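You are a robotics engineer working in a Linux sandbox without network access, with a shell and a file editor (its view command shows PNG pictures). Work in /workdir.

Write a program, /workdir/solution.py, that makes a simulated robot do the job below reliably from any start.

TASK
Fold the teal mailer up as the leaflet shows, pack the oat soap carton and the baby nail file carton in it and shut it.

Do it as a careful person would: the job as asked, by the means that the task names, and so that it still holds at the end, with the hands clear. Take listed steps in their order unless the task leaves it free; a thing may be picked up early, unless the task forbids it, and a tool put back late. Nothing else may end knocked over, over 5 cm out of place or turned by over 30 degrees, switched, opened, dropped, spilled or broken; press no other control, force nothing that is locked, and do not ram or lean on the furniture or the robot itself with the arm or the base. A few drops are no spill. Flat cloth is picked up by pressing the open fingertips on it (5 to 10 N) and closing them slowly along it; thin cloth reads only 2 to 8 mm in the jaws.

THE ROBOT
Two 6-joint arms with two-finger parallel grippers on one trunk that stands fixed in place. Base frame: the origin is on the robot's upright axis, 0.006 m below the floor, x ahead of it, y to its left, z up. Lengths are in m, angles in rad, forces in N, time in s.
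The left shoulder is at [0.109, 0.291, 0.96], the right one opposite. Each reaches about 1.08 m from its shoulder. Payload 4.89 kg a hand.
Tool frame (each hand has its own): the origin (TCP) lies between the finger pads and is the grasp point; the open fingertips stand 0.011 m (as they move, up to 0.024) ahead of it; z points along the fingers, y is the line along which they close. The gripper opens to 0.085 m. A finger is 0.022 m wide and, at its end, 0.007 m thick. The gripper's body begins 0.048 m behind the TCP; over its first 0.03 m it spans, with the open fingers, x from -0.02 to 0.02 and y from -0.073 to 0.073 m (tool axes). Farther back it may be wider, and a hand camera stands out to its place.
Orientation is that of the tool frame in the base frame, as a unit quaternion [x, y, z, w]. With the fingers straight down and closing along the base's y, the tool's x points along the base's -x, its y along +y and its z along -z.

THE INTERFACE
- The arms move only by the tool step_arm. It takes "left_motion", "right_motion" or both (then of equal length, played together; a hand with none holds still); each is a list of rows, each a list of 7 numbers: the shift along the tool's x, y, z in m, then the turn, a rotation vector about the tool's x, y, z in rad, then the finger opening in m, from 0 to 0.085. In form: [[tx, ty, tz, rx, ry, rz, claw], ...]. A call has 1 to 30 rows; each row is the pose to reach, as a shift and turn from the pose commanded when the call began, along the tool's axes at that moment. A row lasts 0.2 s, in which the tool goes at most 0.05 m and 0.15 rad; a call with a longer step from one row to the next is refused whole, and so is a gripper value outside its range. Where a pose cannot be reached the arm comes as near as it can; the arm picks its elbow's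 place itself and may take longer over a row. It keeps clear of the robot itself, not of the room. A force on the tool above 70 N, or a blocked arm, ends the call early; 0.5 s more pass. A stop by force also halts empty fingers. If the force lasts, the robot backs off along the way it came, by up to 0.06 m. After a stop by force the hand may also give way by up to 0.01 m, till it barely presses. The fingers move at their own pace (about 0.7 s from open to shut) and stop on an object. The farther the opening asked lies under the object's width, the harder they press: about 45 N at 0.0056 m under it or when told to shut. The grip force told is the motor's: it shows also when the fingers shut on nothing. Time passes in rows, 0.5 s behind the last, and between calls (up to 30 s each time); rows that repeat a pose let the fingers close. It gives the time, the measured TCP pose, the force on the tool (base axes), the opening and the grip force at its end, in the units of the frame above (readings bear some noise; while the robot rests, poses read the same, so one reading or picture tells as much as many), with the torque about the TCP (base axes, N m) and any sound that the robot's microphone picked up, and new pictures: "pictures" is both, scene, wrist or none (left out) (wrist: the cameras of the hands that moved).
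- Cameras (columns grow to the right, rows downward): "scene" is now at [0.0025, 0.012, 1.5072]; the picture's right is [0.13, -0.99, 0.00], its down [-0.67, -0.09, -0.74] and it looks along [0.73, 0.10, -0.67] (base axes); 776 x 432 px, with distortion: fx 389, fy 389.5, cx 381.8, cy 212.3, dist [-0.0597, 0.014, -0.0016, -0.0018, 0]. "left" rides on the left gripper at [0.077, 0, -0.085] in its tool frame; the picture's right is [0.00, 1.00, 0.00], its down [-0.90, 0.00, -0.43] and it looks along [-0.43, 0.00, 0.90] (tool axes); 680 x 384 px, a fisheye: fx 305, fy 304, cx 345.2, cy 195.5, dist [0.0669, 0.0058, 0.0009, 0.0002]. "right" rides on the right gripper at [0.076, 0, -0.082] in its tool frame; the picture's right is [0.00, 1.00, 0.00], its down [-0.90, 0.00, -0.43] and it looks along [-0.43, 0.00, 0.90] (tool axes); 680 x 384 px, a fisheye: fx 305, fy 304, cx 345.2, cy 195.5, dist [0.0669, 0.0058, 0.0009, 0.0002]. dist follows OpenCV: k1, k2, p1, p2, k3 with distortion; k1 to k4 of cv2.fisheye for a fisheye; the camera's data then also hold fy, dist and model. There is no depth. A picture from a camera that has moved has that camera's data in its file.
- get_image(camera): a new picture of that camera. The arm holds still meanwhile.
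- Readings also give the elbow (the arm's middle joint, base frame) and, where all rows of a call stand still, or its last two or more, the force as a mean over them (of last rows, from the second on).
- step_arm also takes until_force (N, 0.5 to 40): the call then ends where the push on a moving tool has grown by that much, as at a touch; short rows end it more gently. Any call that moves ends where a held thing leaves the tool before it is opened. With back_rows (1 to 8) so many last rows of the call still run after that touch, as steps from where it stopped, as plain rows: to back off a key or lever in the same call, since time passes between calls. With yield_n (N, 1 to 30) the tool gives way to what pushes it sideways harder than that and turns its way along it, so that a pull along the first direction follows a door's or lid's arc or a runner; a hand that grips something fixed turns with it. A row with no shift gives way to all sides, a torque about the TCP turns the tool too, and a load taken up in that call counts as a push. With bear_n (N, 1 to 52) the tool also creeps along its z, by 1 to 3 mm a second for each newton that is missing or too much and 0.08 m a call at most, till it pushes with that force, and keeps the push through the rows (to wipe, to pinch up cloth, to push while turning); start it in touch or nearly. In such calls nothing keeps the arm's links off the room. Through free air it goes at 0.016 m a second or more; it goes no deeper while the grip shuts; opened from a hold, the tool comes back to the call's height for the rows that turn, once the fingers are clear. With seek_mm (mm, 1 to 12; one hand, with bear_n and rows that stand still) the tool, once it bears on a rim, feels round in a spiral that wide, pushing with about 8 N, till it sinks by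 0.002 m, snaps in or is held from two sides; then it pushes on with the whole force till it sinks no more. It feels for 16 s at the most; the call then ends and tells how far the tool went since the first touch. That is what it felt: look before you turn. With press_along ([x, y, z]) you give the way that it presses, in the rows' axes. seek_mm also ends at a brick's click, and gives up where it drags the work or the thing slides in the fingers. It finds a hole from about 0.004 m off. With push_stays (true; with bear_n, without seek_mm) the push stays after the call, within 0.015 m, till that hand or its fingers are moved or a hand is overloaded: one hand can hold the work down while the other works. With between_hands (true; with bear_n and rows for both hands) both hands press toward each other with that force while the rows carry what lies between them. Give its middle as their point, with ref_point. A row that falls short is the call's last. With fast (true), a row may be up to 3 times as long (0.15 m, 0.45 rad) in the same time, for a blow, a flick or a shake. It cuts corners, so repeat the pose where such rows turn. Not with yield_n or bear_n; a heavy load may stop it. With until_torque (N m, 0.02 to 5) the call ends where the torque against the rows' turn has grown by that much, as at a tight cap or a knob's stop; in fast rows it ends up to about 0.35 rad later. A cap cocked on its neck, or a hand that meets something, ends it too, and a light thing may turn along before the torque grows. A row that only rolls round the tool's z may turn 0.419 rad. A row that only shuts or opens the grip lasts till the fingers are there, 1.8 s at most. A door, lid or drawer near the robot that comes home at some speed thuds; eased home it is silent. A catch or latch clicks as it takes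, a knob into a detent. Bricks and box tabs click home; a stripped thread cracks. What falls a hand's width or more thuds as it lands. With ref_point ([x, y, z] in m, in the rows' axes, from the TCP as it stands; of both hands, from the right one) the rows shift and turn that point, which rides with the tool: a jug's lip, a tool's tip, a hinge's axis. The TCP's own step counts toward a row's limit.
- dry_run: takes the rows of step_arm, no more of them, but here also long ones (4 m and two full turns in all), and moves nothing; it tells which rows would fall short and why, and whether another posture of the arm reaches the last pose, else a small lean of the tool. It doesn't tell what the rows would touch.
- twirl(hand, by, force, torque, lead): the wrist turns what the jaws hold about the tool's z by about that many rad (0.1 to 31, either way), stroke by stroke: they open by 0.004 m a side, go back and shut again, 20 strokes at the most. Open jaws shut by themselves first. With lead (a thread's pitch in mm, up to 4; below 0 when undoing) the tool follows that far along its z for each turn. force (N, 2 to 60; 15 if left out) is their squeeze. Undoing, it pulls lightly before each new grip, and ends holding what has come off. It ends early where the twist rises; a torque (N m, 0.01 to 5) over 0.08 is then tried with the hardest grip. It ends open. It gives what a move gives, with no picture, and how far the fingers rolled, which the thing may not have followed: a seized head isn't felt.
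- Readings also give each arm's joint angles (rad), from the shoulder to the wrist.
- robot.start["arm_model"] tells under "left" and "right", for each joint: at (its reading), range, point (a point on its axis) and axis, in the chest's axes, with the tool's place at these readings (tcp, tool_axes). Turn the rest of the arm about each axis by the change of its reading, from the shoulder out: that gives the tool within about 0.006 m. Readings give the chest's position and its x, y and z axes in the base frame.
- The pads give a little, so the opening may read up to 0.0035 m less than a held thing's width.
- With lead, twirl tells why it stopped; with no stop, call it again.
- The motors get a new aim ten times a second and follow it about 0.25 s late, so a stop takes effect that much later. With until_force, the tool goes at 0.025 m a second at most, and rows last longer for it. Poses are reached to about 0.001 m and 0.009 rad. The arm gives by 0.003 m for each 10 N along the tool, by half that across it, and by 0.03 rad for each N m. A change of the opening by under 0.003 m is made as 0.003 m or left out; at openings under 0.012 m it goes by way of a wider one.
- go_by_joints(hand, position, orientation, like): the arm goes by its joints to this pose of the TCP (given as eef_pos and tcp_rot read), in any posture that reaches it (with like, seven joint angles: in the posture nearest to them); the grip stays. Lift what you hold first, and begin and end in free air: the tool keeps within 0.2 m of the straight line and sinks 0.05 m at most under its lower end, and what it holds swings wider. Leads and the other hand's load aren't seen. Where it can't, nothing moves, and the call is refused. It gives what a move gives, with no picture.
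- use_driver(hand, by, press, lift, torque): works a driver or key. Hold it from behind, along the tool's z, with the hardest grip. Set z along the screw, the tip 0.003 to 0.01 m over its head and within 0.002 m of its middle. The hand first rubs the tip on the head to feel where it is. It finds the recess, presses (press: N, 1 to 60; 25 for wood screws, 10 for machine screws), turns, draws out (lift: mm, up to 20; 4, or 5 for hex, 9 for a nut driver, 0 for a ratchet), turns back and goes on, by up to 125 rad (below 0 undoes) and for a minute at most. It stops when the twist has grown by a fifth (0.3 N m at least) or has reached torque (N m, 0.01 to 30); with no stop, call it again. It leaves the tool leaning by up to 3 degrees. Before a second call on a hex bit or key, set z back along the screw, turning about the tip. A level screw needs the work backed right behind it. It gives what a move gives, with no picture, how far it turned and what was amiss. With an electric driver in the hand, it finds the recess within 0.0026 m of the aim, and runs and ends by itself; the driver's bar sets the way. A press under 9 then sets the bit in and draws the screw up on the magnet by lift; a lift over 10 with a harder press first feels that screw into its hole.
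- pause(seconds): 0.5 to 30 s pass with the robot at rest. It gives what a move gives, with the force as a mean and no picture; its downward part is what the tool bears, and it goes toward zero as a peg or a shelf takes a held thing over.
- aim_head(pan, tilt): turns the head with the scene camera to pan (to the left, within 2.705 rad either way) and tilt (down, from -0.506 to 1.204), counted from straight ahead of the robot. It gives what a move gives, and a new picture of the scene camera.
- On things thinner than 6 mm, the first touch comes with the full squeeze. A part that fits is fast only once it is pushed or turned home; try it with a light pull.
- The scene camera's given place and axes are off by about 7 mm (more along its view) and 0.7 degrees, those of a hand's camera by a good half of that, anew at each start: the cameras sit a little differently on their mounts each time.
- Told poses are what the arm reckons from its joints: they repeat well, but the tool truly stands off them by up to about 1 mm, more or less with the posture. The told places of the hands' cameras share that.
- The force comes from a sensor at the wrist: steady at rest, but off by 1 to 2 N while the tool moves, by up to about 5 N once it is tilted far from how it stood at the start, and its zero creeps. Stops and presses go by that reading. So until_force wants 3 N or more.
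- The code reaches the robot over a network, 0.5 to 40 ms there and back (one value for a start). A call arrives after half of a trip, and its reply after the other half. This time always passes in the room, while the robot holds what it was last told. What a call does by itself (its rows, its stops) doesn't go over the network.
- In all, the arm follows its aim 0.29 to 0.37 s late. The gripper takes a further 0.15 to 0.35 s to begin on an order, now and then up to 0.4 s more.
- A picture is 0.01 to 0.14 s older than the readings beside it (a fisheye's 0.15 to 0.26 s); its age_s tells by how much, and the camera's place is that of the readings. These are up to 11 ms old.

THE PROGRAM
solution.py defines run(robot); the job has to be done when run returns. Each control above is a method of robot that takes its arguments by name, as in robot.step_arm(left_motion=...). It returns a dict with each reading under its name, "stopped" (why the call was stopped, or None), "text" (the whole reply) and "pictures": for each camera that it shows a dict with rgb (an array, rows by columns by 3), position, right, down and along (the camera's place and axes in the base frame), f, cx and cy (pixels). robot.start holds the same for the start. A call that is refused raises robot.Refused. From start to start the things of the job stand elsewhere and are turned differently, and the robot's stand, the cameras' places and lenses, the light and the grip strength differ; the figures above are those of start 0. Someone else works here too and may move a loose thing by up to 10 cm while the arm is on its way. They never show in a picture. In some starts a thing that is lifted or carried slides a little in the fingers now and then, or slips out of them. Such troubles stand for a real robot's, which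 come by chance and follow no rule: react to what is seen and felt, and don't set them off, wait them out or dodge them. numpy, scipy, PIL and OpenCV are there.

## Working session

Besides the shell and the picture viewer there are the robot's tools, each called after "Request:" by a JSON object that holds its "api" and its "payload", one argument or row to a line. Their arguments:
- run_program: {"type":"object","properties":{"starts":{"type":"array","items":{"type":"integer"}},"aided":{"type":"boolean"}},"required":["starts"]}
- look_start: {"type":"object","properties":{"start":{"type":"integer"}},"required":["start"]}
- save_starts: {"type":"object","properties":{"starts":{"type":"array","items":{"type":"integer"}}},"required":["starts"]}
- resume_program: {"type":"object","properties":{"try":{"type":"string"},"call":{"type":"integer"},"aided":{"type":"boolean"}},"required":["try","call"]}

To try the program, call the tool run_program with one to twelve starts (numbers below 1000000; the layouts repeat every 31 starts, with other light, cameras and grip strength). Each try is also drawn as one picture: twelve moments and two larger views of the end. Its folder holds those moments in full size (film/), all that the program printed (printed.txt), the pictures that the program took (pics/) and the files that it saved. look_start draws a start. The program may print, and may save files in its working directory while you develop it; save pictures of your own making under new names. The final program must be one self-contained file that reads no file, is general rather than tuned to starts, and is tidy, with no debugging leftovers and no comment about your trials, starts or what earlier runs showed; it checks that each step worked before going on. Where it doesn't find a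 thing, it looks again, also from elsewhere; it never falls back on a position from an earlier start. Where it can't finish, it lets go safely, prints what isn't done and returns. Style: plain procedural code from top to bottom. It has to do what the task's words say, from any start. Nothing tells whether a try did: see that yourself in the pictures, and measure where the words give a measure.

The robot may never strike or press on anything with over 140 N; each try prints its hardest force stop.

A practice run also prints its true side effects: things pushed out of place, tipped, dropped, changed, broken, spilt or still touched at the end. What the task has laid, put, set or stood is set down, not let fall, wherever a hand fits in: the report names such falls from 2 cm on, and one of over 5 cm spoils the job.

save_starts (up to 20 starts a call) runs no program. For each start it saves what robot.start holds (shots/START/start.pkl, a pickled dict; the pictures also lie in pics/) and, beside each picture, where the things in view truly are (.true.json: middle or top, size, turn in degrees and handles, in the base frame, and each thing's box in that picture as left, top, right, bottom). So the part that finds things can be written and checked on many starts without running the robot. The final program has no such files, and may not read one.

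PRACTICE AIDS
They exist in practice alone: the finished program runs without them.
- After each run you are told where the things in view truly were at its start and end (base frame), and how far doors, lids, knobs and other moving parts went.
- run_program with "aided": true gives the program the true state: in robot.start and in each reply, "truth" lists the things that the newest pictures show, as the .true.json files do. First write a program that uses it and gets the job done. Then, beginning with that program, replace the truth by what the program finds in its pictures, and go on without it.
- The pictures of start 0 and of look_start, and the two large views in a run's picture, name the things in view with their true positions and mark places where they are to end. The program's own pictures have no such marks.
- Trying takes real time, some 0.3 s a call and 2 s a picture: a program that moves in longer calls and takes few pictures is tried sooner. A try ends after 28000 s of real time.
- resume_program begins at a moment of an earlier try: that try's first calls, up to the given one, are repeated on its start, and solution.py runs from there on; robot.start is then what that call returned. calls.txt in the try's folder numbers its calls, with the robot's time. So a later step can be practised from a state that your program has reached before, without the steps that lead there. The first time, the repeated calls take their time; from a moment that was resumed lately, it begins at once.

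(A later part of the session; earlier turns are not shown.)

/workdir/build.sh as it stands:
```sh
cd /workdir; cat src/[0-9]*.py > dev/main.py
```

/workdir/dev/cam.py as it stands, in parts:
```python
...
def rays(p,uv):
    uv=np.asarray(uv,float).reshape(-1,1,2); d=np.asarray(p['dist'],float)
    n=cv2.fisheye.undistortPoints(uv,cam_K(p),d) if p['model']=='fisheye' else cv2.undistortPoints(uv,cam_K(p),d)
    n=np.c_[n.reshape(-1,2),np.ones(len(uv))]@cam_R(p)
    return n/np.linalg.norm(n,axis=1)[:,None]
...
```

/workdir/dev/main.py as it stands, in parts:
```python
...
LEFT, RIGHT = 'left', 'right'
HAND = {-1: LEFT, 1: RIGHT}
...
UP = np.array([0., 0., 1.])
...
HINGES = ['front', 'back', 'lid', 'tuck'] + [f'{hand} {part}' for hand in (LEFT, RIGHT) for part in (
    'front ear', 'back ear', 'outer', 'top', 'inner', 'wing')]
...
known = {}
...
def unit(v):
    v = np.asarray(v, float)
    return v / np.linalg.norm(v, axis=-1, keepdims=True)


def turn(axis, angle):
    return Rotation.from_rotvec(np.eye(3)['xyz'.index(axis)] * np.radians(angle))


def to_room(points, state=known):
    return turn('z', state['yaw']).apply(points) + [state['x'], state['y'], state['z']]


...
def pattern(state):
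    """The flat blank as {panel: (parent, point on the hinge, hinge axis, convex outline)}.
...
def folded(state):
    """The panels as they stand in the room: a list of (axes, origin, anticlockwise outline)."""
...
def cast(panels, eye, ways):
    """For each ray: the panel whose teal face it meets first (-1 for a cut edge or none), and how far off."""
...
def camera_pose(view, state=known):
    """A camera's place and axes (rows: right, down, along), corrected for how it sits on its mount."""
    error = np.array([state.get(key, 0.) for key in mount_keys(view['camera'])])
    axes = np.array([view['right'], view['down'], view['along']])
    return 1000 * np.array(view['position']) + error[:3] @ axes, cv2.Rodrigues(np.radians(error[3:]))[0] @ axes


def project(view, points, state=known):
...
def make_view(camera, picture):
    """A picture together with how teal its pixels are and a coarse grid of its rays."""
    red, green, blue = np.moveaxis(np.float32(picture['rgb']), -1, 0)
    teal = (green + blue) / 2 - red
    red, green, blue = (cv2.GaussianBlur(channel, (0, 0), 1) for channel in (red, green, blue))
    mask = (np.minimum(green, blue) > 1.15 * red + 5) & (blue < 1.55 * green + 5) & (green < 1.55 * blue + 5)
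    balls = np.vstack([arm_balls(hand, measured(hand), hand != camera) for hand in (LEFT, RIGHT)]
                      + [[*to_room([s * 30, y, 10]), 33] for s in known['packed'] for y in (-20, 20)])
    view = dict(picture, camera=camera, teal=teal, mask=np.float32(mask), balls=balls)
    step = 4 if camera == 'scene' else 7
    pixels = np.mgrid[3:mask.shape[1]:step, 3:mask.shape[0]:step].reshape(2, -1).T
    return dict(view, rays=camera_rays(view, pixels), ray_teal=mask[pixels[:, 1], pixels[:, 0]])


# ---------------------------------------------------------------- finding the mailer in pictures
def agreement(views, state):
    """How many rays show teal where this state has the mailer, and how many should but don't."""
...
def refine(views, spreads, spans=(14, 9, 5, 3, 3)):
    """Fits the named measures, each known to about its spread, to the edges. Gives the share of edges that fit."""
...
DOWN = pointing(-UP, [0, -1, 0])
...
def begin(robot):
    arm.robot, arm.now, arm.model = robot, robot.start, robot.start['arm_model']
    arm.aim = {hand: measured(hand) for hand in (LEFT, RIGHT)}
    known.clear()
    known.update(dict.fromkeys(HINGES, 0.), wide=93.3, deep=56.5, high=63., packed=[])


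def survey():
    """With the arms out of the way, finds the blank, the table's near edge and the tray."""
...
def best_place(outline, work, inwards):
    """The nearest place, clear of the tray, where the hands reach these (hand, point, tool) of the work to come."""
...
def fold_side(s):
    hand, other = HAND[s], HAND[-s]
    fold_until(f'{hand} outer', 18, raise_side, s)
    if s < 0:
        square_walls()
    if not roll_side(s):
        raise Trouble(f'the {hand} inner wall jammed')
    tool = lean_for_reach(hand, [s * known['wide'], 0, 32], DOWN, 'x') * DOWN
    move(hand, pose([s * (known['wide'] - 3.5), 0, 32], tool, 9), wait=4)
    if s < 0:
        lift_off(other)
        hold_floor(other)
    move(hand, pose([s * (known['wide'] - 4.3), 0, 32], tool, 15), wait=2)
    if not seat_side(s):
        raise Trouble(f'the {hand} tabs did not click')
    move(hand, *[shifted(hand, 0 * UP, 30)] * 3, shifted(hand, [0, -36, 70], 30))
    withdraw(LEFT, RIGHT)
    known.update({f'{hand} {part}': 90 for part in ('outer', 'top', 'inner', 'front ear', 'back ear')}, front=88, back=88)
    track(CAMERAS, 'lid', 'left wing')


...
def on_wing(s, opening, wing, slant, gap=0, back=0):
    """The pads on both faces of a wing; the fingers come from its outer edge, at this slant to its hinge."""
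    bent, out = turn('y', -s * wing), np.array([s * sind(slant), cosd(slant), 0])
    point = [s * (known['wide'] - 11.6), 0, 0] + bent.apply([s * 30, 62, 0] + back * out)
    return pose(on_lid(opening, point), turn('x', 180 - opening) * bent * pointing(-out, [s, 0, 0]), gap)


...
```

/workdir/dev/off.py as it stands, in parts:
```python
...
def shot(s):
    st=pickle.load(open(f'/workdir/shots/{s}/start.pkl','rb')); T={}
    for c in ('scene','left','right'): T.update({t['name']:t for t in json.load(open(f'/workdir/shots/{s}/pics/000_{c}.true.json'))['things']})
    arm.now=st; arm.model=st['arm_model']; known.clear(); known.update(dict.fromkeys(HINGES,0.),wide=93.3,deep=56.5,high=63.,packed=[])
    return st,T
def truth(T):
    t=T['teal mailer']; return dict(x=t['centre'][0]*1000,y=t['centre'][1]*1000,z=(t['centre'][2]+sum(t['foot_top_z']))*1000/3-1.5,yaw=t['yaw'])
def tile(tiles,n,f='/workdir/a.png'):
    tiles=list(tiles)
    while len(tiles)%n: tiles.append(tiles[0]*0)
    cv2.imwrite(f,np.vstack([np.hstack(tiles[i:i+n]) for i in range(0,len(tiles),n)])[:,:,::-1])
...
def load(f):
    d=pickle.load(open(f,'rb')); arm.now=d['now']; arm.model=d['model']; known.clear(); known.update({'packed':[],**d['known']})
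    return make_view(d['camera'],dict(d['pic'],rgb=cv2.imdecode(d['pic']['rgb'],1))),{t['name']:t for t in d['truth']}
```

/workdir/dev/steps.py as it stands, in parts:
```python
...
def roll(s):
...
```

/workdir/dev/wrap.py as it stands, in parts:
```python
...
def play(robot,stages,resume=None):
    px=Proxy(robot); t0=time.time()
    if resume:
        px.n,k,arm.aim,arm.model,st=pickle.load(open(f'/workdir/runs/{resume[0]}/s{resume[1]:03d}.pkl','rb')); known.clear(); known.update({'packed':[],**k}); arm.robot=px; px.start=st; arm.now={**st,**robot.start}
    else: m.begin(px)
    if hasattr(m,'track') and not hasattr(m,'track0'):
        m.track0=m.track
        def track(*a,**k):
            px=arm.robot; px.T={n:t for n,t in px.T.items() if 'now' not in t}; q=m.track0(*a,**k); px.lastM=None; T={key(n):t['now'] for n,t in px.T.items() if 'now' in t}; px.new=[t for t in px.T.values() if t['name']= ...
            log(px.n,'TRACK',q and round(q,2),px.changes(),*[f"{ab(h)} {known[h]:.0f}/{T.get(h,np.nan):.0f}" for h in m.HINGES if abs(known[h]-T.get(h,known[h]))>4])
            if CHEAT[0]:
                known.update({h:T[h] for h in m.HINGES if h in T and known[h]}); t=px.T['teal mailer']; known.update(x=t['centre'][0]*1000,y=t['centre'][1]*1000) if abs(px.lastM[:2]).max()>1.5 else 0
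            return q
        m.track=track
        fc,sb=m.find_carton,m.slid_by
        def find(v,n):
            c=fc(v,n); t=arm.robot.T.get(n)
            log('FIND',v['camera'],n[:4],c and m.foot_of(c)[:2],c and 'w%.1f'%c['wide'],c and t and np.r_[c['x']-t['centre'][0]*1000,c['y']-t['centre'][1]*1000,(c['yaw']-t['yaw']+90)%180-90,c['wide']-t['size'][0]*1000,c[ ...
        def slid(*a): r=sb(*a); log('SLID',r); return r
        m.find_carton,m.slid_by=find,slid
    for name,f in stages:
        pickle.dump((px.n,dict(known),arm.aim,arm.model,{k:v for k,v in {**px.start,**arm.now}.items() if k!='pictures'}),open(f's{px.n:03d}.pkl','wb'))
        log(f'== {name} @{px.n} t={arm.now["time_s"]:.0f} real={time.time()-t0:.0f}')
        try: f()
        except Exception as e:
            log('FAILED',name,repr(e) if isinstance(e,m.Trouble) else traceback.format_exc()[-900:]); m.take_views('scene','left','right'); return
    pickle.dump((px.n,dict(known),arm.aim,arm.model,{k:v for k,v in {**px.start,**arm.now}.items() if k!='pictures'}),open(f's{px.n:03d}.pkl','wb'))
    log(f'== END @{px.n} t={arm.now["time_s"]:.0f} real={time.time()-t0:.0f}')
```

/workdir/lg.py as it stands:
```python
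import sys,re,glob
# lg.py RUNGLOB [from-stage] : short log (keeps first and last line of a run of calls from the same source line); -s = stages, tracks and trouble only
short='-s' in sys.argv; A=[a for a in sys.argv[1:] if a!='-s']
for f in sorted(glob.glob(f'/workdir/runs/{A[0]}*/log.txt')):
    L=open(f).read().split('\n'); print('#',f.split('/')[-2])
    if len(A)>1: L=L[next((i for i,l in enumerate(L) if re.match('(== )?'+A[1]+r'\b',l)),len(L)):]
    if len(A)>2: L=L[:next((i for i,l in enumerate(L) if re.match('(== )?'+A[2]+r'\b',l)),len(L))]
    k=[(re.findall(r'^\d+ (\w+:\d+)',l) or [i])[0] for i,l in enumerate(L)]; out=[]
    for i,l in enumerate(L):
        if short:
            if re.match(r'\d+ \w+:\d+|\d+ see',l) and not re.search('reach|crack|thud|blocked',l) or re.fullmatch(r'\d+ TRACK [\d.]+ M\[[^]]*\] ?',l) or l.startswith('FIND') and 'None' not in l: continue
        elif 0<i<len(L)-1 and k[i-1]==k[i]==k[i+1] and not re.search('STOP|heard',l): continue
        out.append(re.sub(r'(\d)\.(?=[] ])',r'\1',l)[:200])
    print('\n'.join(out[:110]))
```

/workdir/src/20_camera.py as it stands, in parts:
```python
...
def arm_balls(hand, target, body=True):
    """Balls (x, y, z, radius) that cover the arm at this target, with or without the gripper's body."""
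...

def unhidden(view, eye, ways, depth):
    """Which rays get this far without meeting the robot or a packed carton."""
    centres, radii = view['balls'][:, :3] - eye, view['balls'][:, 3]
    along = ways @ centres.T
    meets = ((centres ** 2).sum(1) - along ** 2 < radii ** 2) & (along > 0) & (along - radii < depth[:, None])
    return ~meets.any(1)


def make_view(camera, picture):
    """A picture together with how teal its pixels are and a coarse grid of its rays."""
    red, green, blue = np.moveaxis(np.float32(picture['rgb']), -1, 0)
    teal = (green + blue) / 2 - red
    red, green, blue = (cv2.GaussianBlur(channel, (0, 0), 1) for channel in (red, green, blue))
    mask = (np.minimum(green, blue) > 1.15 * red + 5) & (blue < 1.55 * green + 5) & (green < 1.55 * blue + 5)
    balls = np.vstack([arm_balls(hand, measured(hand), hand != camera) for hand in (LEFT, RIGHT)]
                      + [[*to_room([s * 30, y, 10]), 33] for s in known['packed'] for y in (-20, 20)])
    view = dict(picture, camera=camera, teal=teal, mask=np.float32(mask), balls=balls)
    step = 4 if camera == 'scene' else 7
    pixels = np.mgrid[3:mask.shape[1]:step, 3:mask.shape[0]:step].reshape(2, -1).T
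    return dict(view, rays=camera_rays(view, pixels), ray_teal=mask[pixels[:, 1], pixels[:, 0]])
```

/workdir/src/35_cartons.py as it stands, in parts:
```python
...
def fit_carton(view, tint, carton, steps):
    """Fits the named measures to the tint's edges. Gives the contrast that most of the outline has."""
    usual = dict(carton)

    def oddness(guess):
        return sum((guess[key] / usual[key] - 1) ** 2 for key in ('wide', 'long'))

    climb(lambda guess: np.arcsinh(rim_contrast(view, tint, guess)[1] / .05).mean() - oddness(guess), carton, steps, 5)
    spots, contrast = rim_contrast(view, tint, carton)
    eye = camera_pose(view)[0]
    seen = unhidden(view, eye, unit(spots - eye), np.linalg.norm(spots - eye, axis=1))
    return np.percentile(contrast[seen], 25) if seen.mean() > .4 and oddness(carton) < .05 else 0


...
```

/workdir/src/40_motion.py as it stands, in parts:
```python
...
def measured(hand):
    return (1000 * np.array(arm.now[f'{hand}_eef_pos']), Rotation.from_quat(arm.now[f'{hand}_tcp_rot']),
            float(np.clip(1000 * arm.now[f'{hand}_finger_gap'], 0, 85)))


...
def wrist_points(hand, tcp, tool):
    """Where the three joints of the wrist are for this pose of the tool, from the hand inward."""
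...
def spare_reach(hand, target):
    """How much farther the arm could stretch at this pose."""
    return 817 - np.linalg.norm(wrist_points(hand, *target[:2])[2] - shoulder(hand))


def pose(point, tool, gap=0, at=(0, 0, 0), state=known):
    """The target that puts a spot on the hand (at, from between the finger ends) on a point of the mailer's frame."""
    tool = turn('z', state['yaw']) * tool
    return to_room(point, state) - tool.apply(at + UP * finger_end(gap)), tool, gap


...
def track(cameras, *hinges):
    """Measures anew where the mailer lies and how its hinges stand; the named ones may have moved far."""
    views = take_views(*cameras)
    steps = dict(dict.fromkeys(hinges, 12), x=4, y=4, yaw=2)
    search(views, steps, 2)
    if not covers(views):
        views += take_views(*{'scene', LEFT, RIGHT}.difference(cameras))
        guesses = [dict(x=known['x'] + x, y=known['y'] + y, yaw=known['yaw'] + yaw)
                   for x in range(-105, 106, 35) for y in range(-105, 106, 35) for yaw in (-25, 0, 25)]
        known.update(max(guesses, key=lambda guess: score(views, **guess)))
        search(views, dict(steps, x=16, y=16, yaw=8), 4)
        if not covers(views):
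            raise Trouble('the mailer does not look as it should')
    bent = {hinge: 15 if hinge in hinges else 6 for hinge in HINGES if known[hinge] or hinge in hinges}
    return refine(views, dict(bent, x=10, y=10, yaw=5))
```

```bash
cd /workdir && python - <<'E'
import re
def sub(f,a,b,n=1):
    s=open(f).read(); assert a in s,(f,a); open(f,'w').write(s.replace(a,b))
sub('src/20_camera.py','''def unhidden(view, eye, ways, depth):
    """Which rays get this far without meeting the robot or a packed carton."""
    centres, radii = view['balls'][:, :3] - eye, view['balls'][:, 3]''','''def unhidden(balls, eye, ways, depth):
    """Which rays get this far without meeting one of the balls."""
    centres, radii = balls[:, :3] - eye, balls[:, 3]''')
sub('src/20_camera.py','''    balls = np.vstack([arm_balls(hand, measured(hand), hand != camera) for hand in (LEFT, RIGHT)]
                      + [[*to_room([s * 30, y, 10]), 33] for s in known['packed'] for y in (-20, 20)])
    view = dict(picture, camera=camera, teal=teal, mask=np.float32(mask), balls=balls)''','''    arms = np.vstack([arm_balls(hand, measured(hand), hand != camera) for hand in (LEFT, RIGHT)])
    screens = np.vstack([arms] + [[*to_room([s * 30, y, 10]), 33] for s in known['packed'] for y in (-20, 20)])
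    view = dict(picture, camera=camera, teal=teal, mask=np.float32(mask), arms=arms, screens=screens)''')
sub('src/20_camera.py','''"""A picture together with how teal its pixels are and a coarse grid of its rays."""''','''"""A picture together with how teal its pixels are, what may hide the mailer and a coarse grid of its rays."""''')
sub('src/30_fit.py','unhidden(view,',"unhidden(view['screens'],")
sub('src/35_cartons.py','unhidden(view,',"unhidden(view['arms'],")
E
cat > sub.py <<'E'
def sub(f,a,b):
    f='/workdir/src/'+f+'.py' if '.' not in f else f
    s=open(f).read(); assert s.count(a)==1,(f,s.count(a),a); open(f,'w').write(s.replace(a,b))
E
sh build.sh
```

```text
(no output)
```

Request:
{"api": "resume_program", "payload": {
  "try": "044_start30",
  "call": 224,
  "aided": true
}}

```text
start 30: the program ran to its end; ended at 555 s after 88 calls; force stops 0; side effects: gift box right dust is still touched; picture: runs/049_start30/film.png
truly, at the start (base frame, m): teal mailer middle [0.729, 0.426, 0.733], turned -107.0 degrees; oat soap carton middle [0.897, 0.058, 0.746], turned 140.0 degrees; teal mailer inside top [0.733, 0.425, 0.735], turned -107.0 degrees; baby nail file carton middle [0.827, 0.117, 0.744], turned 140.0 degrees; teal mailer right front ear middle [0.612, 0.343, 0.733], turned to -0.0 degrees (shut 90.0, open 0.0); teal mailer front wall middle [0.645, 0.453, 0.733], turned to -0.0 degrees (shut 90.0, open 0.0); teal mailer right outer wall middle [0.692, 0.307, 0.733], turned to 0.0 degrees (shut 90.0, open 0.0); teal mailer right wall top middle [0.681, 0.274, 0.733], turned to -0.0 degrees (shut 90.0, open 0.0); teal mailer right inner wall middle [0.671, 0.241, 0.733], turned to -0.0 degrees (shut 90.0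, open 0.0); teal mailer left front ear middle [0.68, 0.562, 0.733], turned to -0.0 degrees (shut 90.0, open 0.0); gift tray middle [0.862, 0.087, 0.736], turned 140.0 degrees
truly, at the end (base frame, m): teal mailer middle [0.685, 0.36, 0.733], turned -92.0 degrees; oat soap carton middle [0.679, 0.332, 0.745], turned 91.0 degrees; teal mailer inside top [0.689, 0.359, 0.735], turned -92.0 degrees; baby nail file carton middle [0.682, 0.392, 0.743], turned 91.0 degrees; teal mailer right lid wing middle [0.712, 0.275, 0.851], turned to 86.7 degrees (shut 90.0, open 0.0); teal mailer right wall top middle [0.682, 0.269, 0.797], turned to 80.6 degrees (shut 90.0, open 0.0); teal mailer right inner wall middle [0.682, 0.273, 0.766], turned to 98.7 degrees (shut 90.0, open 0.0); teal mailer right outer wall middle [0.682, 0.266, 0.765], turned to 89.6 degrees (shut 90.0, open 0.0); teal mailer lid middle [0.738, 0.358, 0.851], turned to 1.0 degrees (shut 90.0, open 0.0); teal mailer tuck flap middle [0.71, 0.359, 0.915], turned to 67.7 degrees (shut 90.0, open 0.0); teal mailer right front ear middle [0.65, 0.27, 0.764], turned to 89.5 degrees (shut 90.0, open 0.0); teal mailer back wall middle [0.741, 0.358, 0.765], turned to 91.1 degrees (shut 90.0, open 0.0); teal mailer front wall middle [0.628, 0.361, 0.764], turned to 89.4 degrees (shut 90.0, open 0.0); teal mailer left lid wing middle [0.73, 0.461, 0.851], turned to 28.4 degrees (shut 90.0, open 0.0); teal mailer left wall top middle [0.687, 0.45, 0.796], turned to 85.0 degrees (shut 90.0, open 0.0); teal mailer left inner wall middle [0.687, 0.446, 0.766], turned to 94.3 degrees (shut 90.0, open 0.0)
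truly, parts that move: teal mailer right front ear turns from 90 (shut) to 0 (open) degrees: -0 at the start, -0 to 89.5 on the way, 89.5 at the end; teal mailer front wall turns from 90 (shut) to 0 (open) degrees: -0 at the start, -0 to 89.4 on the way, 89.4 at the end; teal mailer right outer wall turns from 90 (shut) to 0 (open) degrees: 0 at the start, 0 to 89.6 on the way, 89.6 at the end; teal mailer right wall top turns from 90 (shut) to 0 (open) degrees: -0 at the start, -0 to 80.6 on the way, 80.6 at the end; teal mailer right inner wall turns from 90 (shut) to 0 (open) degrees: -0 at the start, -0 to 98.7 on the way, 98.7 at the end; teal mailer left front ear turns from 90 (shut) to 0 (open) degrees: -0 at the start, -0 to 89.5 on the way, 89.5 at the end; teal mailer left wall top turns from 90 (shut) to 0 (open) degrees: 85.1 at the start, 85 to 85.1 on the way, 85 at the end; teal mailer left lid wing turns from 90 (shut) to 0 (open) degrees: 28.4 at the start, 28.4 to 28.4 on the way, 28.4 at the end
```

```bash
cd /workdir && python lg.py 049 260
```

```text
# 049_start30
260 look_for:1044 r[316.3 104.7 153.4] F[-1.6 0.9 -0.9] g84.0/0.1 
FIND right oat [316.6 194.9] w45.2 [1.3 0.8 0.7 -1.8 -2.8]
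262 pack_carton:1170 r[429.6 -172.3 179.7] F[0.4 0.6 -0.9] g84.0/0.1 
263 reach_round:1105 l[312.6 192.8 140.7] F[0.2 0.1 0.2] g67.2/0.1 left hand out of reach, : row 15 (row 15: joint 3 at its end (1 is at the shoulder); short by 0.004 m and 0.0 rad) 
266 reach_round:1105 l[315.4 193 139.8] F[-0.1 0.1 0.2] g67.2/0.1 
FIND left oat [316.4 193.8] w46.5 [0.2 1 -0.1 -0.5 -1.5]
268 reach_round:1105 l[317.6 194 65.9] F[0.4 0.6 -0.5] g67.2/0.0 
FIND left oat [316.5 193.4] w46.5 [-0.2 0.8 0.2 -0.5 -1.2]
270 reach_round:1106 l[316.4 194 10.5] F[0.2 0.1 0.2] g67.2/0.0 
FIND left oat [312.7 197.1] w46.5 [3.1 5 0.7 -0.5 8.5]
272 grip_lightly:1119 l[312.5 197.4 7 ] F[0.3 -0 0.1] g50.0/0.1 
283 grip_lightly:1119 l[312.5 197.4 6.5] F[0.3 -0 0.1] g46.9/2.0 
284 carry_in:1141 l[199.6 0.5 39.7] F[0.1 -0.1 -0.9] g46.9/1.9 soap[199.7 -5.6 46.3 0.2 0 ]
286 TRACK 0.92 M[1.3 -1.2 -1.2 0.2 0 ] lo 85/90
SLID [-0.2 0.8 -1.8]
288 carry_in:1149 l[26.3 3 74.7] F[0.2 0.3 -0.3] g46.9/2.0 soap[26.2 -3.7 81.3 0.2 2 ]
289 carry_in:1151 l[26.7 2.2 14.2] F[0.4 -0 0.8] g46.9/2.2 STOP soap[26.2 -3.7 20.3 0.2 2 ]
290 pack_carton:1176 l[25.3 2.4 45.4] F[0.4 0.1 -0.1] g55.6/0.0 soap[27.3 -2.8 12.3 0.2 0 ]
291 look_inside:1035 l[-0.5 20.2 124.7] F[-0 0.2 0.1] g84.7/0.0 
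FIND left oat [27.2 -3.9] w49.0 [-1 -0 -0.1 2 2 ]
293 withdraw:621 l[-200.9 -79.4 179.6] F[0.2 1 0.3] g84.7/0.0 
294 withdraw:621 l[-200.4 -79.3 179.6] F[0.3 1.9 0.1] g84.7/0.1 r[200 -80.4 179.7] F[-0.5 1.9 -0.9] g84.0/0.2 
== flaps @294 t=525 real=160
297 TRACK 0.86 M[-0.1 -1.1 -1.2 0.3 0 ] lo 98/90 rfe 85/90 ro 100/90
298 pinch_wing:1214 r[182.8 99.4 138.3] F[1.8 0.9 -0.7] g56.0/0.0 
300 TRACK 0.78 M[-0.6 -0.3 -1.2 0.4 0 ] lo 98/90 ro 99/90 rw 8/0
301 pinch_wing:1217 r[111.1 87.9 118.8] F[1.9 1 -1.5] g2.8/49.7 M[-0.7 -1.3 -1.2 -0.6 0 ] file[-35.5 3.1 10.3 -0.6 0 ] rw=8
302 fold_lid_flaps:1243 r[79.8 25.1 126.3] F[-0.6 -0.1 2.2] g2.8/49.0 M[-5.3 13.2 -1.2 -6.6 0 ] soap[22.1 5.5 12.3 -4.6 0 ] file[-37.5 13.4 10.3 -3.6 0 ] rw=87 lid=1 back=91
303 fold_tuck_flap:1232 l[56.9 77 219.4] F[0.2 0.9 0 ] g0.0/44.0 M[-6.2 14.3 -1.2 -6.6 0 ]
304 fold_tuck_flap:1233 l[56.4 8 153.4] F[0.7 0.7 3.5] g0.0/43.6 M[-5.5 11.3 -1.2 -5.6 0 ] tuck=118
305 fold_tuck_flap:1233 l[56.4 8 153.4] F[0.6 0.7 3.2] g0.0/44.1 
306 fold_tuck_flap:1234 l[-149.9 59.8 250.2] F[0.1 0.8 -0.1] g55.6/0.0 M[-6.2 14.3 -1.2 -7.6 0 ] tuck=68
309 see M[-3.6 1.6 -1.2 -1.6 0 ]
FAILED flaps Trouble('the mailer does not look as it should')
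310 see M[0.4 -0.3 -1.2 -1.6 0 ]
```

```bash
cd /workdir && sed -n '/^def wing_grip/,$p' dev/steps.py | head -150; ls runs/049_start30 | tr '\n' ' '; grep -n "" runs/033*/log.txt | cut -c1-220 | head -70
```

```text
def wing_grip(s,beta,a,g,back=0,off=38):
    o,Rl=lid(beta); Rw=Rl*rot('y',-s*a); out=np.array([s*sind(off),cosd(off),0])
    return P(o+Rl.apply([s*81.7,0,0])+Rw.apply([s*30,62,0]+back*out),Rw*ori(-out,[s,0,0]),g)
def corner(beta,t,X=0,a=32,b=36,off=0,more=0,lean=20):
    o,Rl=lid(beta); Rt=Rl*rot('x',t); c=o+Rl.apply([X,109.9,0])
    A=c+Rl.apply([0,-a,-1.5]); B=c+Rt.apply([0,b,-1.5]); u=unit(B-A); B=B+more*u
    z=np.cross([1,0,0],u)
    return P((A+B)/2-off*z,ori(z*cosd(lean)-[sind(lean),0,0],[1,0,0]),np.linalg.norm(A-B),(11,0,0))
def tuck(a0,peak=125,beta=88):
    mv(L,wing_grip(-1,120,a0,50,70,75))
    mv(L,[wing_grip(-1,120,a0,50,0,75),wing_grip(-1,120,a0,0,0,75)],hold=2,step=20)
    mv(L,[wing_grip(-1,b,t,0,0,75) for b,t in zip(np.linspace(120,beta,8),np.linspace(a0,94,8))])
    o,Rl=lid(beta); Rm=rot('y',15)*D
    def on(t,off=0): return P(o+Rl.apply([-50,109.9,0])+(Rl*rot('x',t)).apply([0,42,-1.5-off]),Rm,0,(11*np.clip(cosd(t+90-beta)*3,-1,1),-7,0))
    mv(R,[P([120,60,270],Rm,0),P([-45,90,260],Rm,0),on(0,12)],pictures='scene')
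    for a,b in ((0,30),(40,70),(80,peak)): mv(R,[on(t) for t in np.linspace(a,b,5)],hold=15*(b==peak)); report('',[L])
    look()
    mv(R,[on(t) for t in np.linspace(peak,60,6)]+[on(60,30),P([120,60,260],Rm,50)])
def wings(beta=88):
    mv(L,[wing_grip(-1,b,94,0,0,75) for b in np.linspace(beta,105,4)]); beta=105
    mv(R,wing_grip(1,beta,0,50,70))
    mv(R,[wing_grip(1,beta,0,50),wing_grip(1,beta,0,0)],hold=2,step=20)
    mv(L,[wing_grip(-1,beta,94,14,0,75)]*2+[wing_grip(-1,beta,94,14),wing_grip(-1,beta,94,0)],hold=2)
    mv(R,[wing_grip(1,beta,t,0) for t in np.linspace(0,94,14)])
    move(*[[wing_grip(s,b,94,0) for b in np.linspace(beta,54,14)] for s in (-1,1)],pictures='scene')
def close(t0=70):
    mv(R,[wing_grip(1,54,94,20)]*2+[wing_grip(1,54,94,20,70),P([170,-60,200],rot('y',25)*D,50),corner(54,t0,X=60,off=50),corner(54,t0,X=20,off=25)])
    mv(R,corner(54,t0,20),step=8,pictures='wrist')
    B=rot('z',-20)*rot('y',-50)*D
    mv(L,[wing_grip(-1,54,94,20)]*2+[wing_grip(-1,54,94,20,70),P([-170,-40,150],rot('y',-25)*D,0),P([-130,110,100],B,0),P([15,85,35],B,0,(11,-7,0))])
    mv(L,P([15,59.5,35],B,0,(11,-7,0)),step=8,pictures='scene')
    for w in ((52,80),(49,92),(44,105),(37,118),(29,118),(22,116)):
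        mv(R,corner(*w,20),step=5,hold=1); report('',[L])
    mv(R,[corner(22,116,20,more=30)]*3,pictures='wrist')
    o=lambda b:lid(b)[0]+lid(b)[1].apply([20,77.9,-1.5])
    for b,k in ((16,10),(10,-3),(4,-6),(0,-6),(-3,-6),(-6,-6),(-9,-6)):
        mv(R,P(o(b),rot('x',k)*rot('y',20)*DX,60,(11,-30,0)),step=4,hold=1)
    mv(R,[shift(R,[0,0,0])]*20)
    mv(R,[shift(R,[0,0,60]),park(R)],pictures='both')
    mv(L,[shift(L,[0,20,0]),P([-130,110,130],B,0),park(L)],pictures='both')
calls.txt film film.png log.txt pics printed.txt s224.pkl s294.pkl solution.py v226.pkl v228.pkl v230.pkl v233.pkl v235.pkl v237.pkl v251.pkl v252.pkl v253.pkl v258.pkl v261.pkl v267.pkl v269.pkl v271.pkl v285.pkl v286.pkl v287.pkl v292.pkl v295.pkl v296.pkl v297.pkl v299.pkl v300.pkl v307.pkl v308.pkl v309.pkl v310.pkl v311.pkl v312.pkl 1:1  bw=90 fw=89 liw=88 llw=82 lwt=92 l=-28 rfe=90 riw=94 rlw=-1 row=90 rwt=85
2:2  
3:3  r[150. -20.1 239.7] F[-0.2 1.3 0.2] g0.0  lfe=90 low=90 M[0. 0. 2.] -88.0 0
4:4  l[-96.5 13.7 182.5] F[0.2 1.8 -2.5] g50.3   
5:5  l[-85.6 62.7 132.6] F[-0.1 1.8 -2.5] g3.1   M[0. 1. 2.] -88.0 0
6:6  l[-80.2 25.1 125. ] F[1.3 3.9 -3.5] g2.7  llw=93 l=3 M[1.1 3.  2. ] -87.0 0
7:OFF ['right hand out of reach, approached as far as the arm can: row 8 (row 8: joint 3 at its end (1 is at the shoulder); short by 0.012 m and 0.0 rad)']
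8:7  r[-33.8 86.8 259.6] F[0. 1. 0.9] g0.0   
9:8  r[-56.3 45.3 215.1] F[-1.1 6.3 4.3] g0.0  tf=15 M[0.1 2.  2. ] -87.0 0
10:8  l[-80.2 24.4 124.2] F[0.7 0.1 -3.8] g2.7   
11:9  r[-56.8 24.5 193.5] F[0.1 2.7 5. ] g0.0  tf=60 
12:9  l[-80.4 25. 124.4] F[0.5 1.8 -3.7] g2.7   
13:10  r[-56.7  8.1 154.4] F[-0.  0.6 4. ] g0.0  tf=124 
14:10  l[-80.4 25.3 124.5] F[0.8 3.3 -3.5] g2.7   
15:11  
16:12  r[120.6 59.5 260.3] F[0.3 1.5 0.6] g49.9  tf=70 M[0.1 3.  2. ] -87.0 0
17:13  l[-79.9 45. 131.4] F[0.7 2.8 -3. ] g3.1  l=-13 M[1.1 3.  2. ] -87.0 0
18:14  r[155.1 87.7 177.9] F[-0.3 3.  0.5] g49.9   M[0.1 3.  2. ] -87.0 0
19:15  r[111.2 74.2 124.5] F[-0.7 2.  0.9] g3.1  rlw=1 M[1.1 3.  2. ] -87.0 0
20:16  l[-79.7 44.6 131.4] F[-1.  1.2 -1.2] g3.1  l=-16 M[1. 1. 2.] -87.0 0
21:17  r[79.9 44.7 132.1] F[1.7 0. -0.5] g2.7  llw=94 rlw=94 M[0. 1. 2.] -88.0 0
22:18  l[-80.2 -3.  96.7] F[0.  3.4 -3.4] g2.7 r[79.7 -3.1 98.2] F[0.8 3. 3.8] g2.7  l=34 M[-1.  1.  2.] -88.0 0
23:19  r[10.4 -6.1 164.4] F[-0.4 1.1 0. ] g58.1  rlw=87 M[-1.  0.  2.] -88.0 0
24:20  r[9.7 -13.1 140.9] F[0.9 1.8 1. ] g58.1  tf=72 
25:21  l[13.9 97.1 28.8] F[0.  0.5 -0.6] g0.0  l=33 tf=74 M[0. 0. 2.] -88.0 0
26:22  l[14.3 71.2 29.1] F[-0.4 0.6 -0.3] g0.0  llw=86 
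27:23  r[9.8 -14.9 135.5] F[-0.5 1.8 1.8] g55.4  l=34 tf=87 M[-0.1 -3.   2. ] -88.0 0
28:23  l[14.3 71.2 29.1] F[-0.6 0.6 -0.5] g0.0   
29:24  r[10.3 -17.6 129. ] F[1. 1.5 2.3] g49.1  l=38 tf=98 
30:24  l[14.4 71.2 29. ] F[-0.7 0.6 -0.4] g0.0   
31:25  r[9.7 -20.2 119.1] F[0.1 1.2 4. ] g44.5  llw=88 l=43 rlw=88 tf=111 M[-0.1 -4.   2. ] -88.0 0
32:25  l[14.3 71.1 29.1] F[-0.8 0.5 -0.5] g0.0   
33:26  r[9.9 -23.1 108.8] F[-0.7 1.4 4.6] g37.8  l=50 tf=120 M[-0.1 -2.   2. ] -88.0 0
34:26  l[14.3 71.1 29.1] F[-0.6 0.6 -0.4] g0.0   
35:27  r[9.9 -28.2 97.3] F[0.6 1.4 5. ] g38.2  l=58 M[-0. -1.  2.] -88.0 0
36:27  l[14.3 71.1 29.1] F[-0.6 0.7 -0.5] g0.0   
37:28  r[9.8 -31.3 87. ] F[1. 2.6 5.5] g38.6  l=65 tf=118 
38:28  l[14.3 71.2 29.1] F[-0.6 0.7 -0.2] g0.0   
39:29  r[9.9 -42.4 79.4] F[-0.6 5.4 10. ] g71.4  fw=88 tf=106 M[ 0.9 -2.   8. ] -88.0 6
40:  (left tool) 5
41:31  r[9.3 -46.8 87.1] F[-0.1 1.6 3.5] g60.5  l=69 tf=103 M[  0.6 -12.    2. ] -89.0 0
42:32  r[9.4 -48.6 85.7] F[0.1 1.2 3.7] g60.5  l=76 tf=100 
43:33  r[9.6 -49.4 79.6] F[-1.2 0.7 3.4] g60.1  fw=89 llw=89 l=84 rlw=89 tf=95 
44:34  r[9.6 -49.4 74.4] F[-0.8 1.1 4.1] g60.5  l=89 tf=91 
45:35  r[9.4 -48.9 70.9] F[-1.3 1.8 6.9] g60.5  l=91 tf=88 
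46:36  r[9.4 -47.2 69.7] F[-3.5 3.6 11.4] g61.2   
47:37  r[8.8 -45.7 68.7] F[-2.8 6.5 14.5] g61.6   
48:38  r[8.8 -45.6 68.6] F[-2.6 6.8 14.4] g61.6   
49:39  r[210.5 -89.8 189.6] F[0.1 2.2 0.5] g40.6   M[  1.5 -13.1   2. ] -90.0 0
50:40  l[-208.2 -89.7 190.6] F[-0.2 0.1 -0.5] g40.2   
```

```bash
cd /workdir && cat > vw.py <<'E'
# vw.py RUN n n n ... : views with the model drawn in (as known at that time)
from dev.off import *
run=glob.glob(f'/workdir/runs/{sys.argv[1]}*')[0]; tiles=[]
def draw(v,st=None):
    im=v['rgb'].copy()
    for axes,origin,outline in folded(st or known):
        p=np.concatenate([np.linspace(a,b,6) for a,b in zip(outline,np.roll(outline,-1,0))])@axes.T[:2]+origin
        cv2.polylines(im,[np.int32(project(v,p).clip(-2000,2000)*8)],True,(255,0,0),1,cv2.LINE_AA,3)
    return im
if __name__=='__main__':
    for n in sys.argv[2:]:
        v,T=load(f'{run}/v{abs(int(n)):03d}.pkl'); im=draw(v) if int(n)>0 else v['rgb'].copy()
        if v['camera']=='scene':
            c=np.int32(project(v,to_room([0,30,50]))).clip([170,96],[776-170,432-96]); im=cv2.resize(im[c[1]-96:c[1]+96,c[0]-170:c[0]+170],None,fx=2,fy=2,interpolation=cv2.INTER_CUBIC)
        cv2.putText(im,f"{n} {v['camera']}",(5,18),0,.6,(255,255,0),2); tiles.append(im)
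    tile(tiles,2)
E
python vw.py 049 300 307 308 309
```

```text
(no output)
```

View /workdir/a.png

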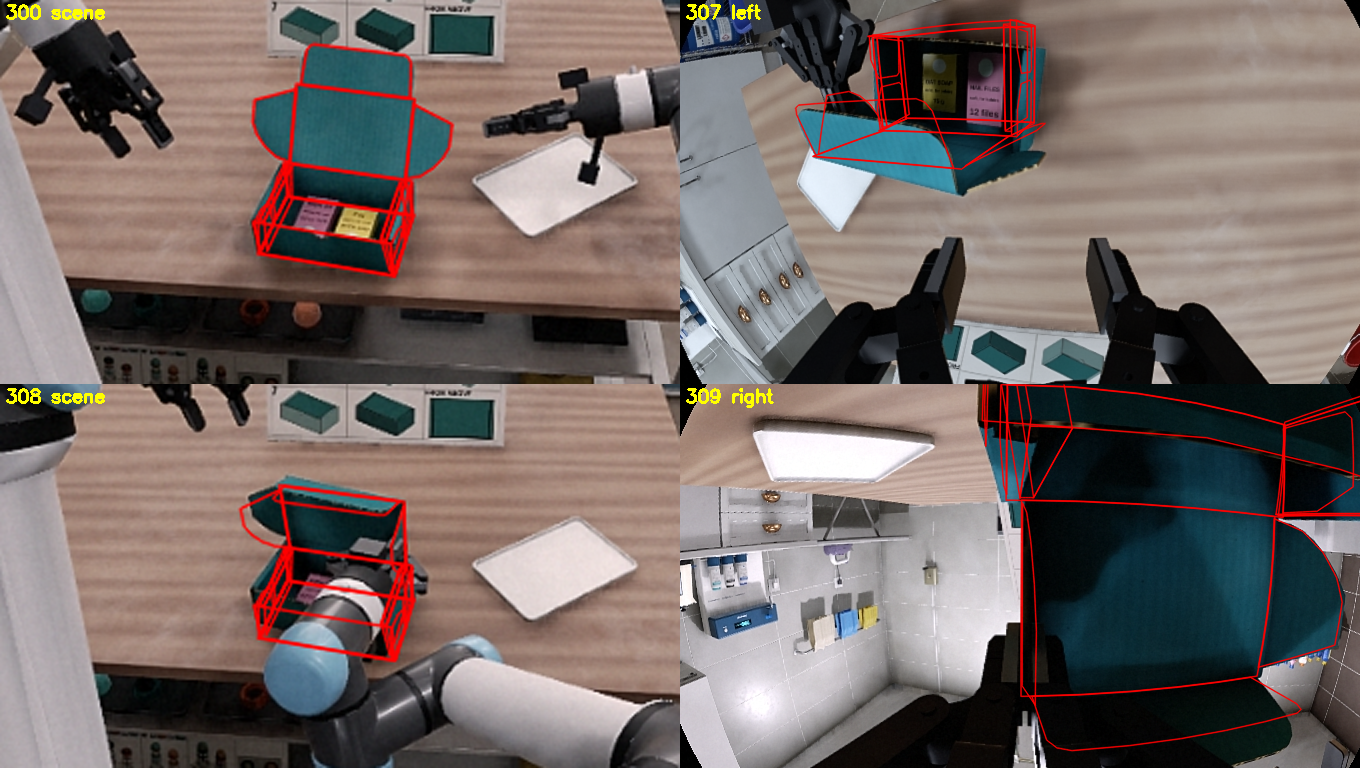

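```bash
cd /workdir
cat t3.py; cat > t6.py <<'E'
from vw import *
tiles=[]
for n in (307,308,309,295):
    v,T=load(f'runs/049_start30/v{n}.pkl')
    if n>300: known.update(pickle.load(open('runs/049_start30/v311.pkl','rb'))['known'])
    eye,axes=camera_pose(v); ways=v['rays']@axes; face,depth=cast(folded(known),eye,ways); hit=face>=0
    hit[hit]=unhidden(v['screens'],eye,ways[hit],depth[hit])
    step = 4 if v['camera'] == 'scene' else 7
    px=np.mgrid[3:v['mask'].shape[1]:step, 3:v['mask'].shape[0]:step].reshape(2,-1).T
    im=np.uint8(255*(v['rgb']/255)**.5); miss=hit&~v['ray_teal']
    for p in px[miss]: cv2.circle(im,tuple(map(int,p)),1,(255,0,0),-1)
    print(n,agreement([v],known),np.percentile(v['rgb'][px[miss][:,1],px[miss][:,0]].max(1),[10,30,50,70,90]))
    tiles.append(im[:384,:680])
tile(tiles,2)
E
python t6.py 049
```

```text
from dev.off import *
S=pickle.load(open('dev/survey.pkl','rb'))
for s in range(31):
    st,T=shot(s); k,e,tray,_=S[s]; tr=truth(T); d=np.array([tr['x']-k['x'],tr['y']-k['y']])
    known.update(tr); known['edge']=(e[0]+d,e[1]); t=T.get('gift tray')
    known['tray']=np.float32(tray+d) if t is None else cv2.boxPoints((tuple(np.array(t['centre'][:2])*1000),(215,145),t['yaw']))
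    w,dd,h=93.3,56.5,63
    outline = [[*p, 0] for panel in pattern(known).values() for p in panel[3]]+[[w + 2 * h + 30, y, 0] for y in (-25, 0, 25)]
    work = [(LEFT, [-w, 2 * dd + h + 10, 30], turn('y', -8) * DOWN), (LEFT, [-45, 18, 100], DOWN), (RIGHT, [w, 0, 100], DOWN)]
    known.update(best_place(outline,work,[dd+38]))
    o=f"{s} M({known['x']:.0f},{known['y']:.0f},{known['yaw']:.0f}) fold {min(spare_reach(a,pose(b,c)) for a,b,c in work):.0f} box "+'/'.join('%.0f'%spare_reach(hd,pose([0,0,80],DOWN)) for hd in SIDE)
    for n in T:
        if 'carton' in n:
            c=to_mailer(np.array(T[n]['centre'])*1000); yaw=(T[n]['yaw']-known['yaw']+90)%180-90
            o+=f" | {n.split()[-2]} {c[0]:.0f},{c[1]:.0f},{yaw:.0f}"
            for A,B in ((0,0),(10,10),(30,10)):
                v=[max(spare_reach(hd,pose([*c[:2],30],turn('z',yaw)*turn('x',a)*turn('y',b)*DOWN)) for a in (-A,A) for b in (-B,B)) for hd in SIDE]
                o+=' '+'/'.join('%.0f'%x for x in v)
                if v[1]>15: break
    print(o)
307 (np.int64(271), np.int64(95)) [  1.    3.    6.   11.8 141.4]
308 (np.int64(135), np.int64(24)) [  2.    3.   15.5 109.2 137.2]
309 (np.int64(1657), np.int64(197)) [ 3.  6.  7.  8. 11.]
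295 (np.int64(426), np.int64(22)) [ 12.2  16.3  41.5  92.6 135.1]
```

View /workdir/a.png

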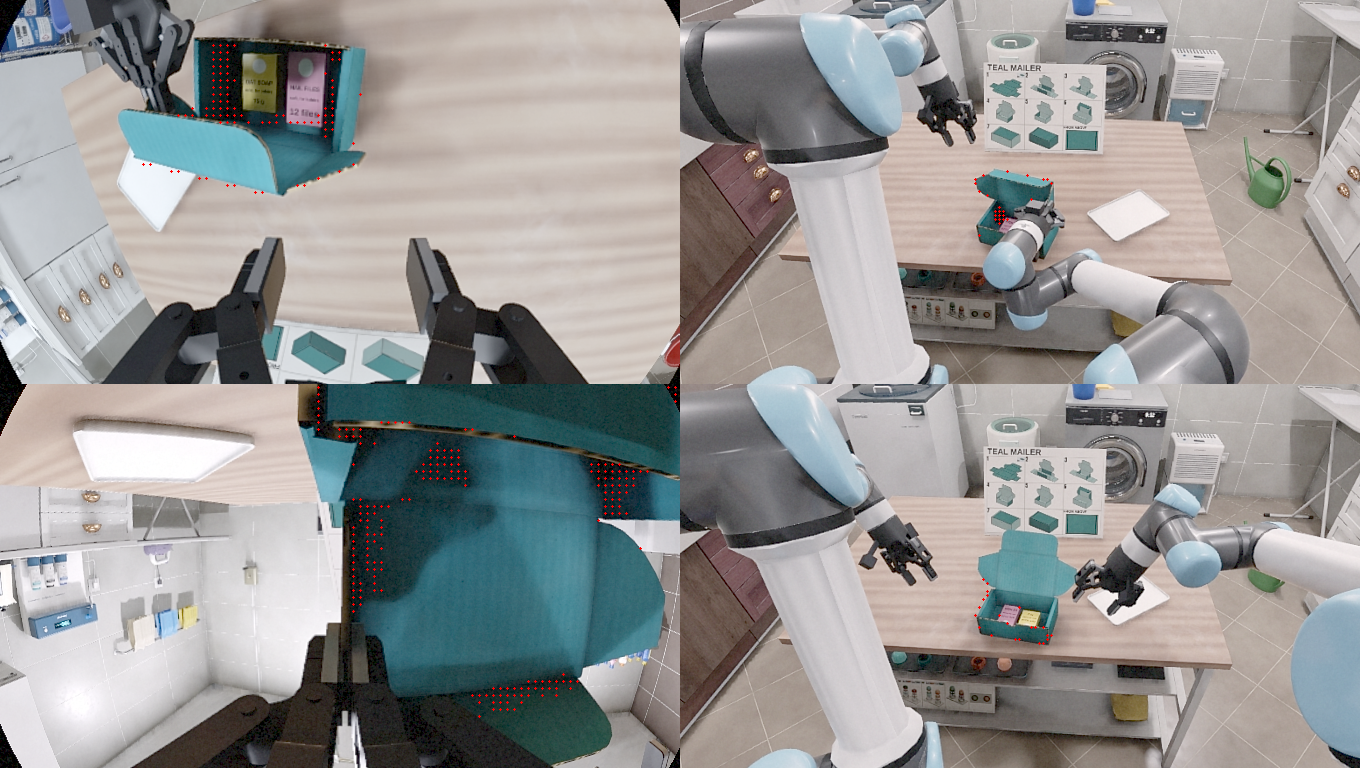

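```bash
cd /workdir && python - <<'E'
from sub import sub
sub('20_camera','''    pixels = np.mgrid[3:mask.shape[1]:step, 3:mask.shape[0]:step].reshape(2, -1).T
''','''    pixels = np.mgrid[3:mask.shape[1]:step, 3:mask.shape[0]:step].reshape(2, -1).T
    lit = mask | (np.max([red, green, blue], 0) > 20)
    pixels = pixels[lit[pixels[:, 1], pixels[:, 0]]]
''')
sub('40_motion','''    bent = {hinge: 15 if hinge in hinges else 6 for hinge in HINGES if known[hinge] or hinge in hinges}
    return refine(views, dict(bent, x=10, y=10, yaw=5))''','''    loose = {hinge: 6 for hinge in HINGES if known[hinge] and hinge not in known['locked']}
    return refine(views, dict(loose, **dict.fromkeys(hinges, 15), x=10, y=10, yaw=5))''')
sub('50_place',"high=63., packed=[])","high=63., locked=[], packed=[])")
sub('60_fold','''    known.update({f'{hand} {part}': 90 for part in ('outer', 'top', 'inner', 'front ear', 'back ear')}, front=88, back=88)
''','''    known['locked'] += [f'{hand} {part}' for part in ('outer', 'top', 'inner', 'front ear', 'back ear')]
    known.update(dict.fromkeys(known['locked'], 90), front=88, back=88)
''')
sub('dev/wrap.py',"known.update({'packed':[],**k})","known.update({'packed':[],**k}); known.setdefault('locked',[h for h in m.HINGES[4:] if 'wing' not in h]*(known['right top']>45)); known.update(dict.fromkeys(known['locked'],90))")
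sub('dev/off.py',"known.update({'packed':[],","known.update({'packed':[],'locked':[],")
sub('dev/off.py',"high=63.,packed=[])","high=63.,packed=[],locked=[])")
E
sh build.sh
cat > lay.py <<'E'
from dev.off import *
S=pickle.load(open('dev/survey.pkl','rb'))
def placed(s):
    st,T=shot(s); k,e,tray,_=S[s]; tr=truth(T); d=np.array([tr['x']-k['x'],tr['y']-k['y']])
    known.update(tr); known['edge']=(e[0]+d,e[1]); t=T.get('gift tray')
    known['tray']=np.float32(tray+d) if t is None else cv2.boxPoints((tuple(np.array(t['centre'][:2])*1000),(215,145),t['yaw']))
    w,dd,h=93.3,56.5,63
    outline = [[*p, 0] for panel in pattern(known).values() for p in panel[3]]+[[w + 2 * h + 30, y, 0] for y in (-25, 0, 25)]
    work = [(LEFT, [-w, 2 * dd + h + 10, 30], turn('y', -8) * DOWN), (LEFT, [-45, 18, 100], DOWN), (RIGHT, [w, 0, 100], DOWN)]
    known.update(best_place(outline,work,[dd+38])); return T
def sing(hand,t):
    o,mid,i=wrist_points(hand,*t[:2]); return np.degrees(np.arccos(abs(unit(mid-i)@t[1].apply(UP))))
E
cat > t6.py <<'E'
from lay import *
for s in range(31):
    placed(s); known.update(back=88,lid=-25)
    a=[(RIGHT,on_wing(1,120,0,38,56,75)),(RIGHT,on_wing(1,120,0,38,56,0)),(RIGHT,on_wing(1,120,0,60,56,75)),(RIGHT,on_wing(1,105,0,38)),(LEFT,on_wing(-1,105,25,38,56,75)),(LEFT,pose([45,90,260],turn('y',-15)*DOWN))]
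    sg=[min(sing(HAND[k],on_wing(k,o,wg,38)) for o,wg in [(105,x) for x in range(0 if k>0 else 20,95,10)]+[(88,0 if k>0 else 94),(54,94)]) for k in (-1,1)]
    print(s,f"M({known['x']:.0f},{known['y']:.0f},{known['yaw']:.0f})",*['%.0f'%spare_reach(*x) for x in a],'sing',*['%.0f'%x for x in sg])
E
python t6.py
```

```text
0 M(722,228,-87) -61 -38 22 27 193 94 sing 56 49
1 M(724,-12,-97) 49 79 117 149 144 10 sing 55 51
2 M(673,176,-94) 46 67 136 129 212 119 sing 56 41
3 M(715,154,-80) -82 -50 -22 22 255 97 sing 55 51
4 M(634,253,-85) 1 22 86 86 284 185 sing 56 45
5 M(577,295,-80) -7 16 78 81 342 239 sing 57 46
6 M(708,91,-92) 23 50 99 118 189 65 sing 55 50
7 M(632,111,-88) 66 95 139 163 284 142 sing 55 49
8 M(622,257,-80) -23 2 56 69 315 199 sing 56 50
9 M(648,180,-90) 48 71 134 135 253 148 sing 56 43
10 M(733,229,-88) -64 -42 20 23 178 84 sing 56 48
11 M(678,19,-96) 86 116 157 184 198 63 sing 55 49
12 M(699,9,-96) 68 98 139 167 172 39 sing 55 50
13 M(680,273,-84) -59 -36 26 28 236 141 sing 56 48
14 M(666,125,-83) -6 26 58 96 284 127 sing 55 51
15 M(593,226,-84) 34 59 117 124 329 211 sing 56 45
16 M(592,266,-76) -32 -4 42 64 359 227 sing 56 50
17 M(649,77,-88) 51 83 119 153 270 115 sing 55 51
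18 M(653,238,-86) -5 17 80 82 264 164 sing 56 46
19 M(643,180,-78) -31 1 34 71 320 163 sing 55 51
20 M(638,35,-100) 149 175 229 240 219 99 sing 55 41
21 M(702,159,-86) -30 -2 44 66 228 99 sing 55 50
22 M(733,124,-94) 1 26 82 91 162 56 sing 55 47
23 M(700,122,-87) -12 18 59 87 228 91 sing 55 50
24 M(624,62,-94) 124 152 200 219 261 127 sing 55 44
25 M(616,152,-84) 46 74 118 143 321 178 sing 55 50
26 M(719,145,-82) -67 -36 -4 35 238 89 sing 55 51
27 M(766,118,-76) -151 -113 -103 -40 223 40 sing 54 52
28 M(710,162,-85) -44 -15 28 54 227 95 sing 55 50
29 M(637,200,-90) 46 68 133 131 265 162 sing 56 42
30 M(666,358,-84) -82 -65 8 -4 229 167 sing 58 44
```

```bash
cd /workdir && cat > t6.py <<'E'
from lay import *
for s in (0,1,3,10,12,13,16,22,26,27,28,30):
    placed(s); known.update(back=88,lid=-25)
    a=[(RIGHT,on_wing(1,o,wg,sl,84,b)) for o,wg,sl in ((95,0,38),(95,20,38),(95,30,38),(88,0,38),(88,15,38),(88,52,38)) for b in (60,0)]+[(LEFT,on_wing(-1,125,25,38,56,60))]
    print(s,f"M({known['x']:.0f},{known['y']:.0f},{known['yaw']:.0f})",*['%.0f'%spare_reach(*x) for x in a])
E
python t6.py
```

```text
0 M(722,228,-87) 73 70 135 120 157 136 108 99 156 136 210 176 76
1 M(724,-12,-97) 193 197 264 253 290 273 232 229 285 270 355 321 26
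3 M(715,154,-80) 66 72 140 132 170 155 105 105 162 149 245 212 137
10 M(733,229,-88) 68 65 130 113 151 130 103 93 150 129 202 168 61
12 M(699,9,-96) 211 214 280 269 305 288 249 245 302 286 367 334 54
13 M(680,273,-84) 74 71 135 119 156 135 108 99 155 135 208 174 121
16 M(592,266,-76) 109 111 177 164 201 183 146 141 198 181 263 230 245
22 M(733,124,-94) 137 135 200 184 222 201 172 164 221 201 274 240 44
26 M(719,145,-82) 80 84 152 143 181 164 119 116 174 160 252 219 121
27 M(766,118,-76) 1 13 81 78 114 104 42 47 102 96 203 173 109
28 M(710,162,-85) 99 101 167 155 193 175 136 131 189 172 257 223 109
30 M(666,358,-84) 42 34 98 78 116 92 74 60 117 93 158 123 116
```

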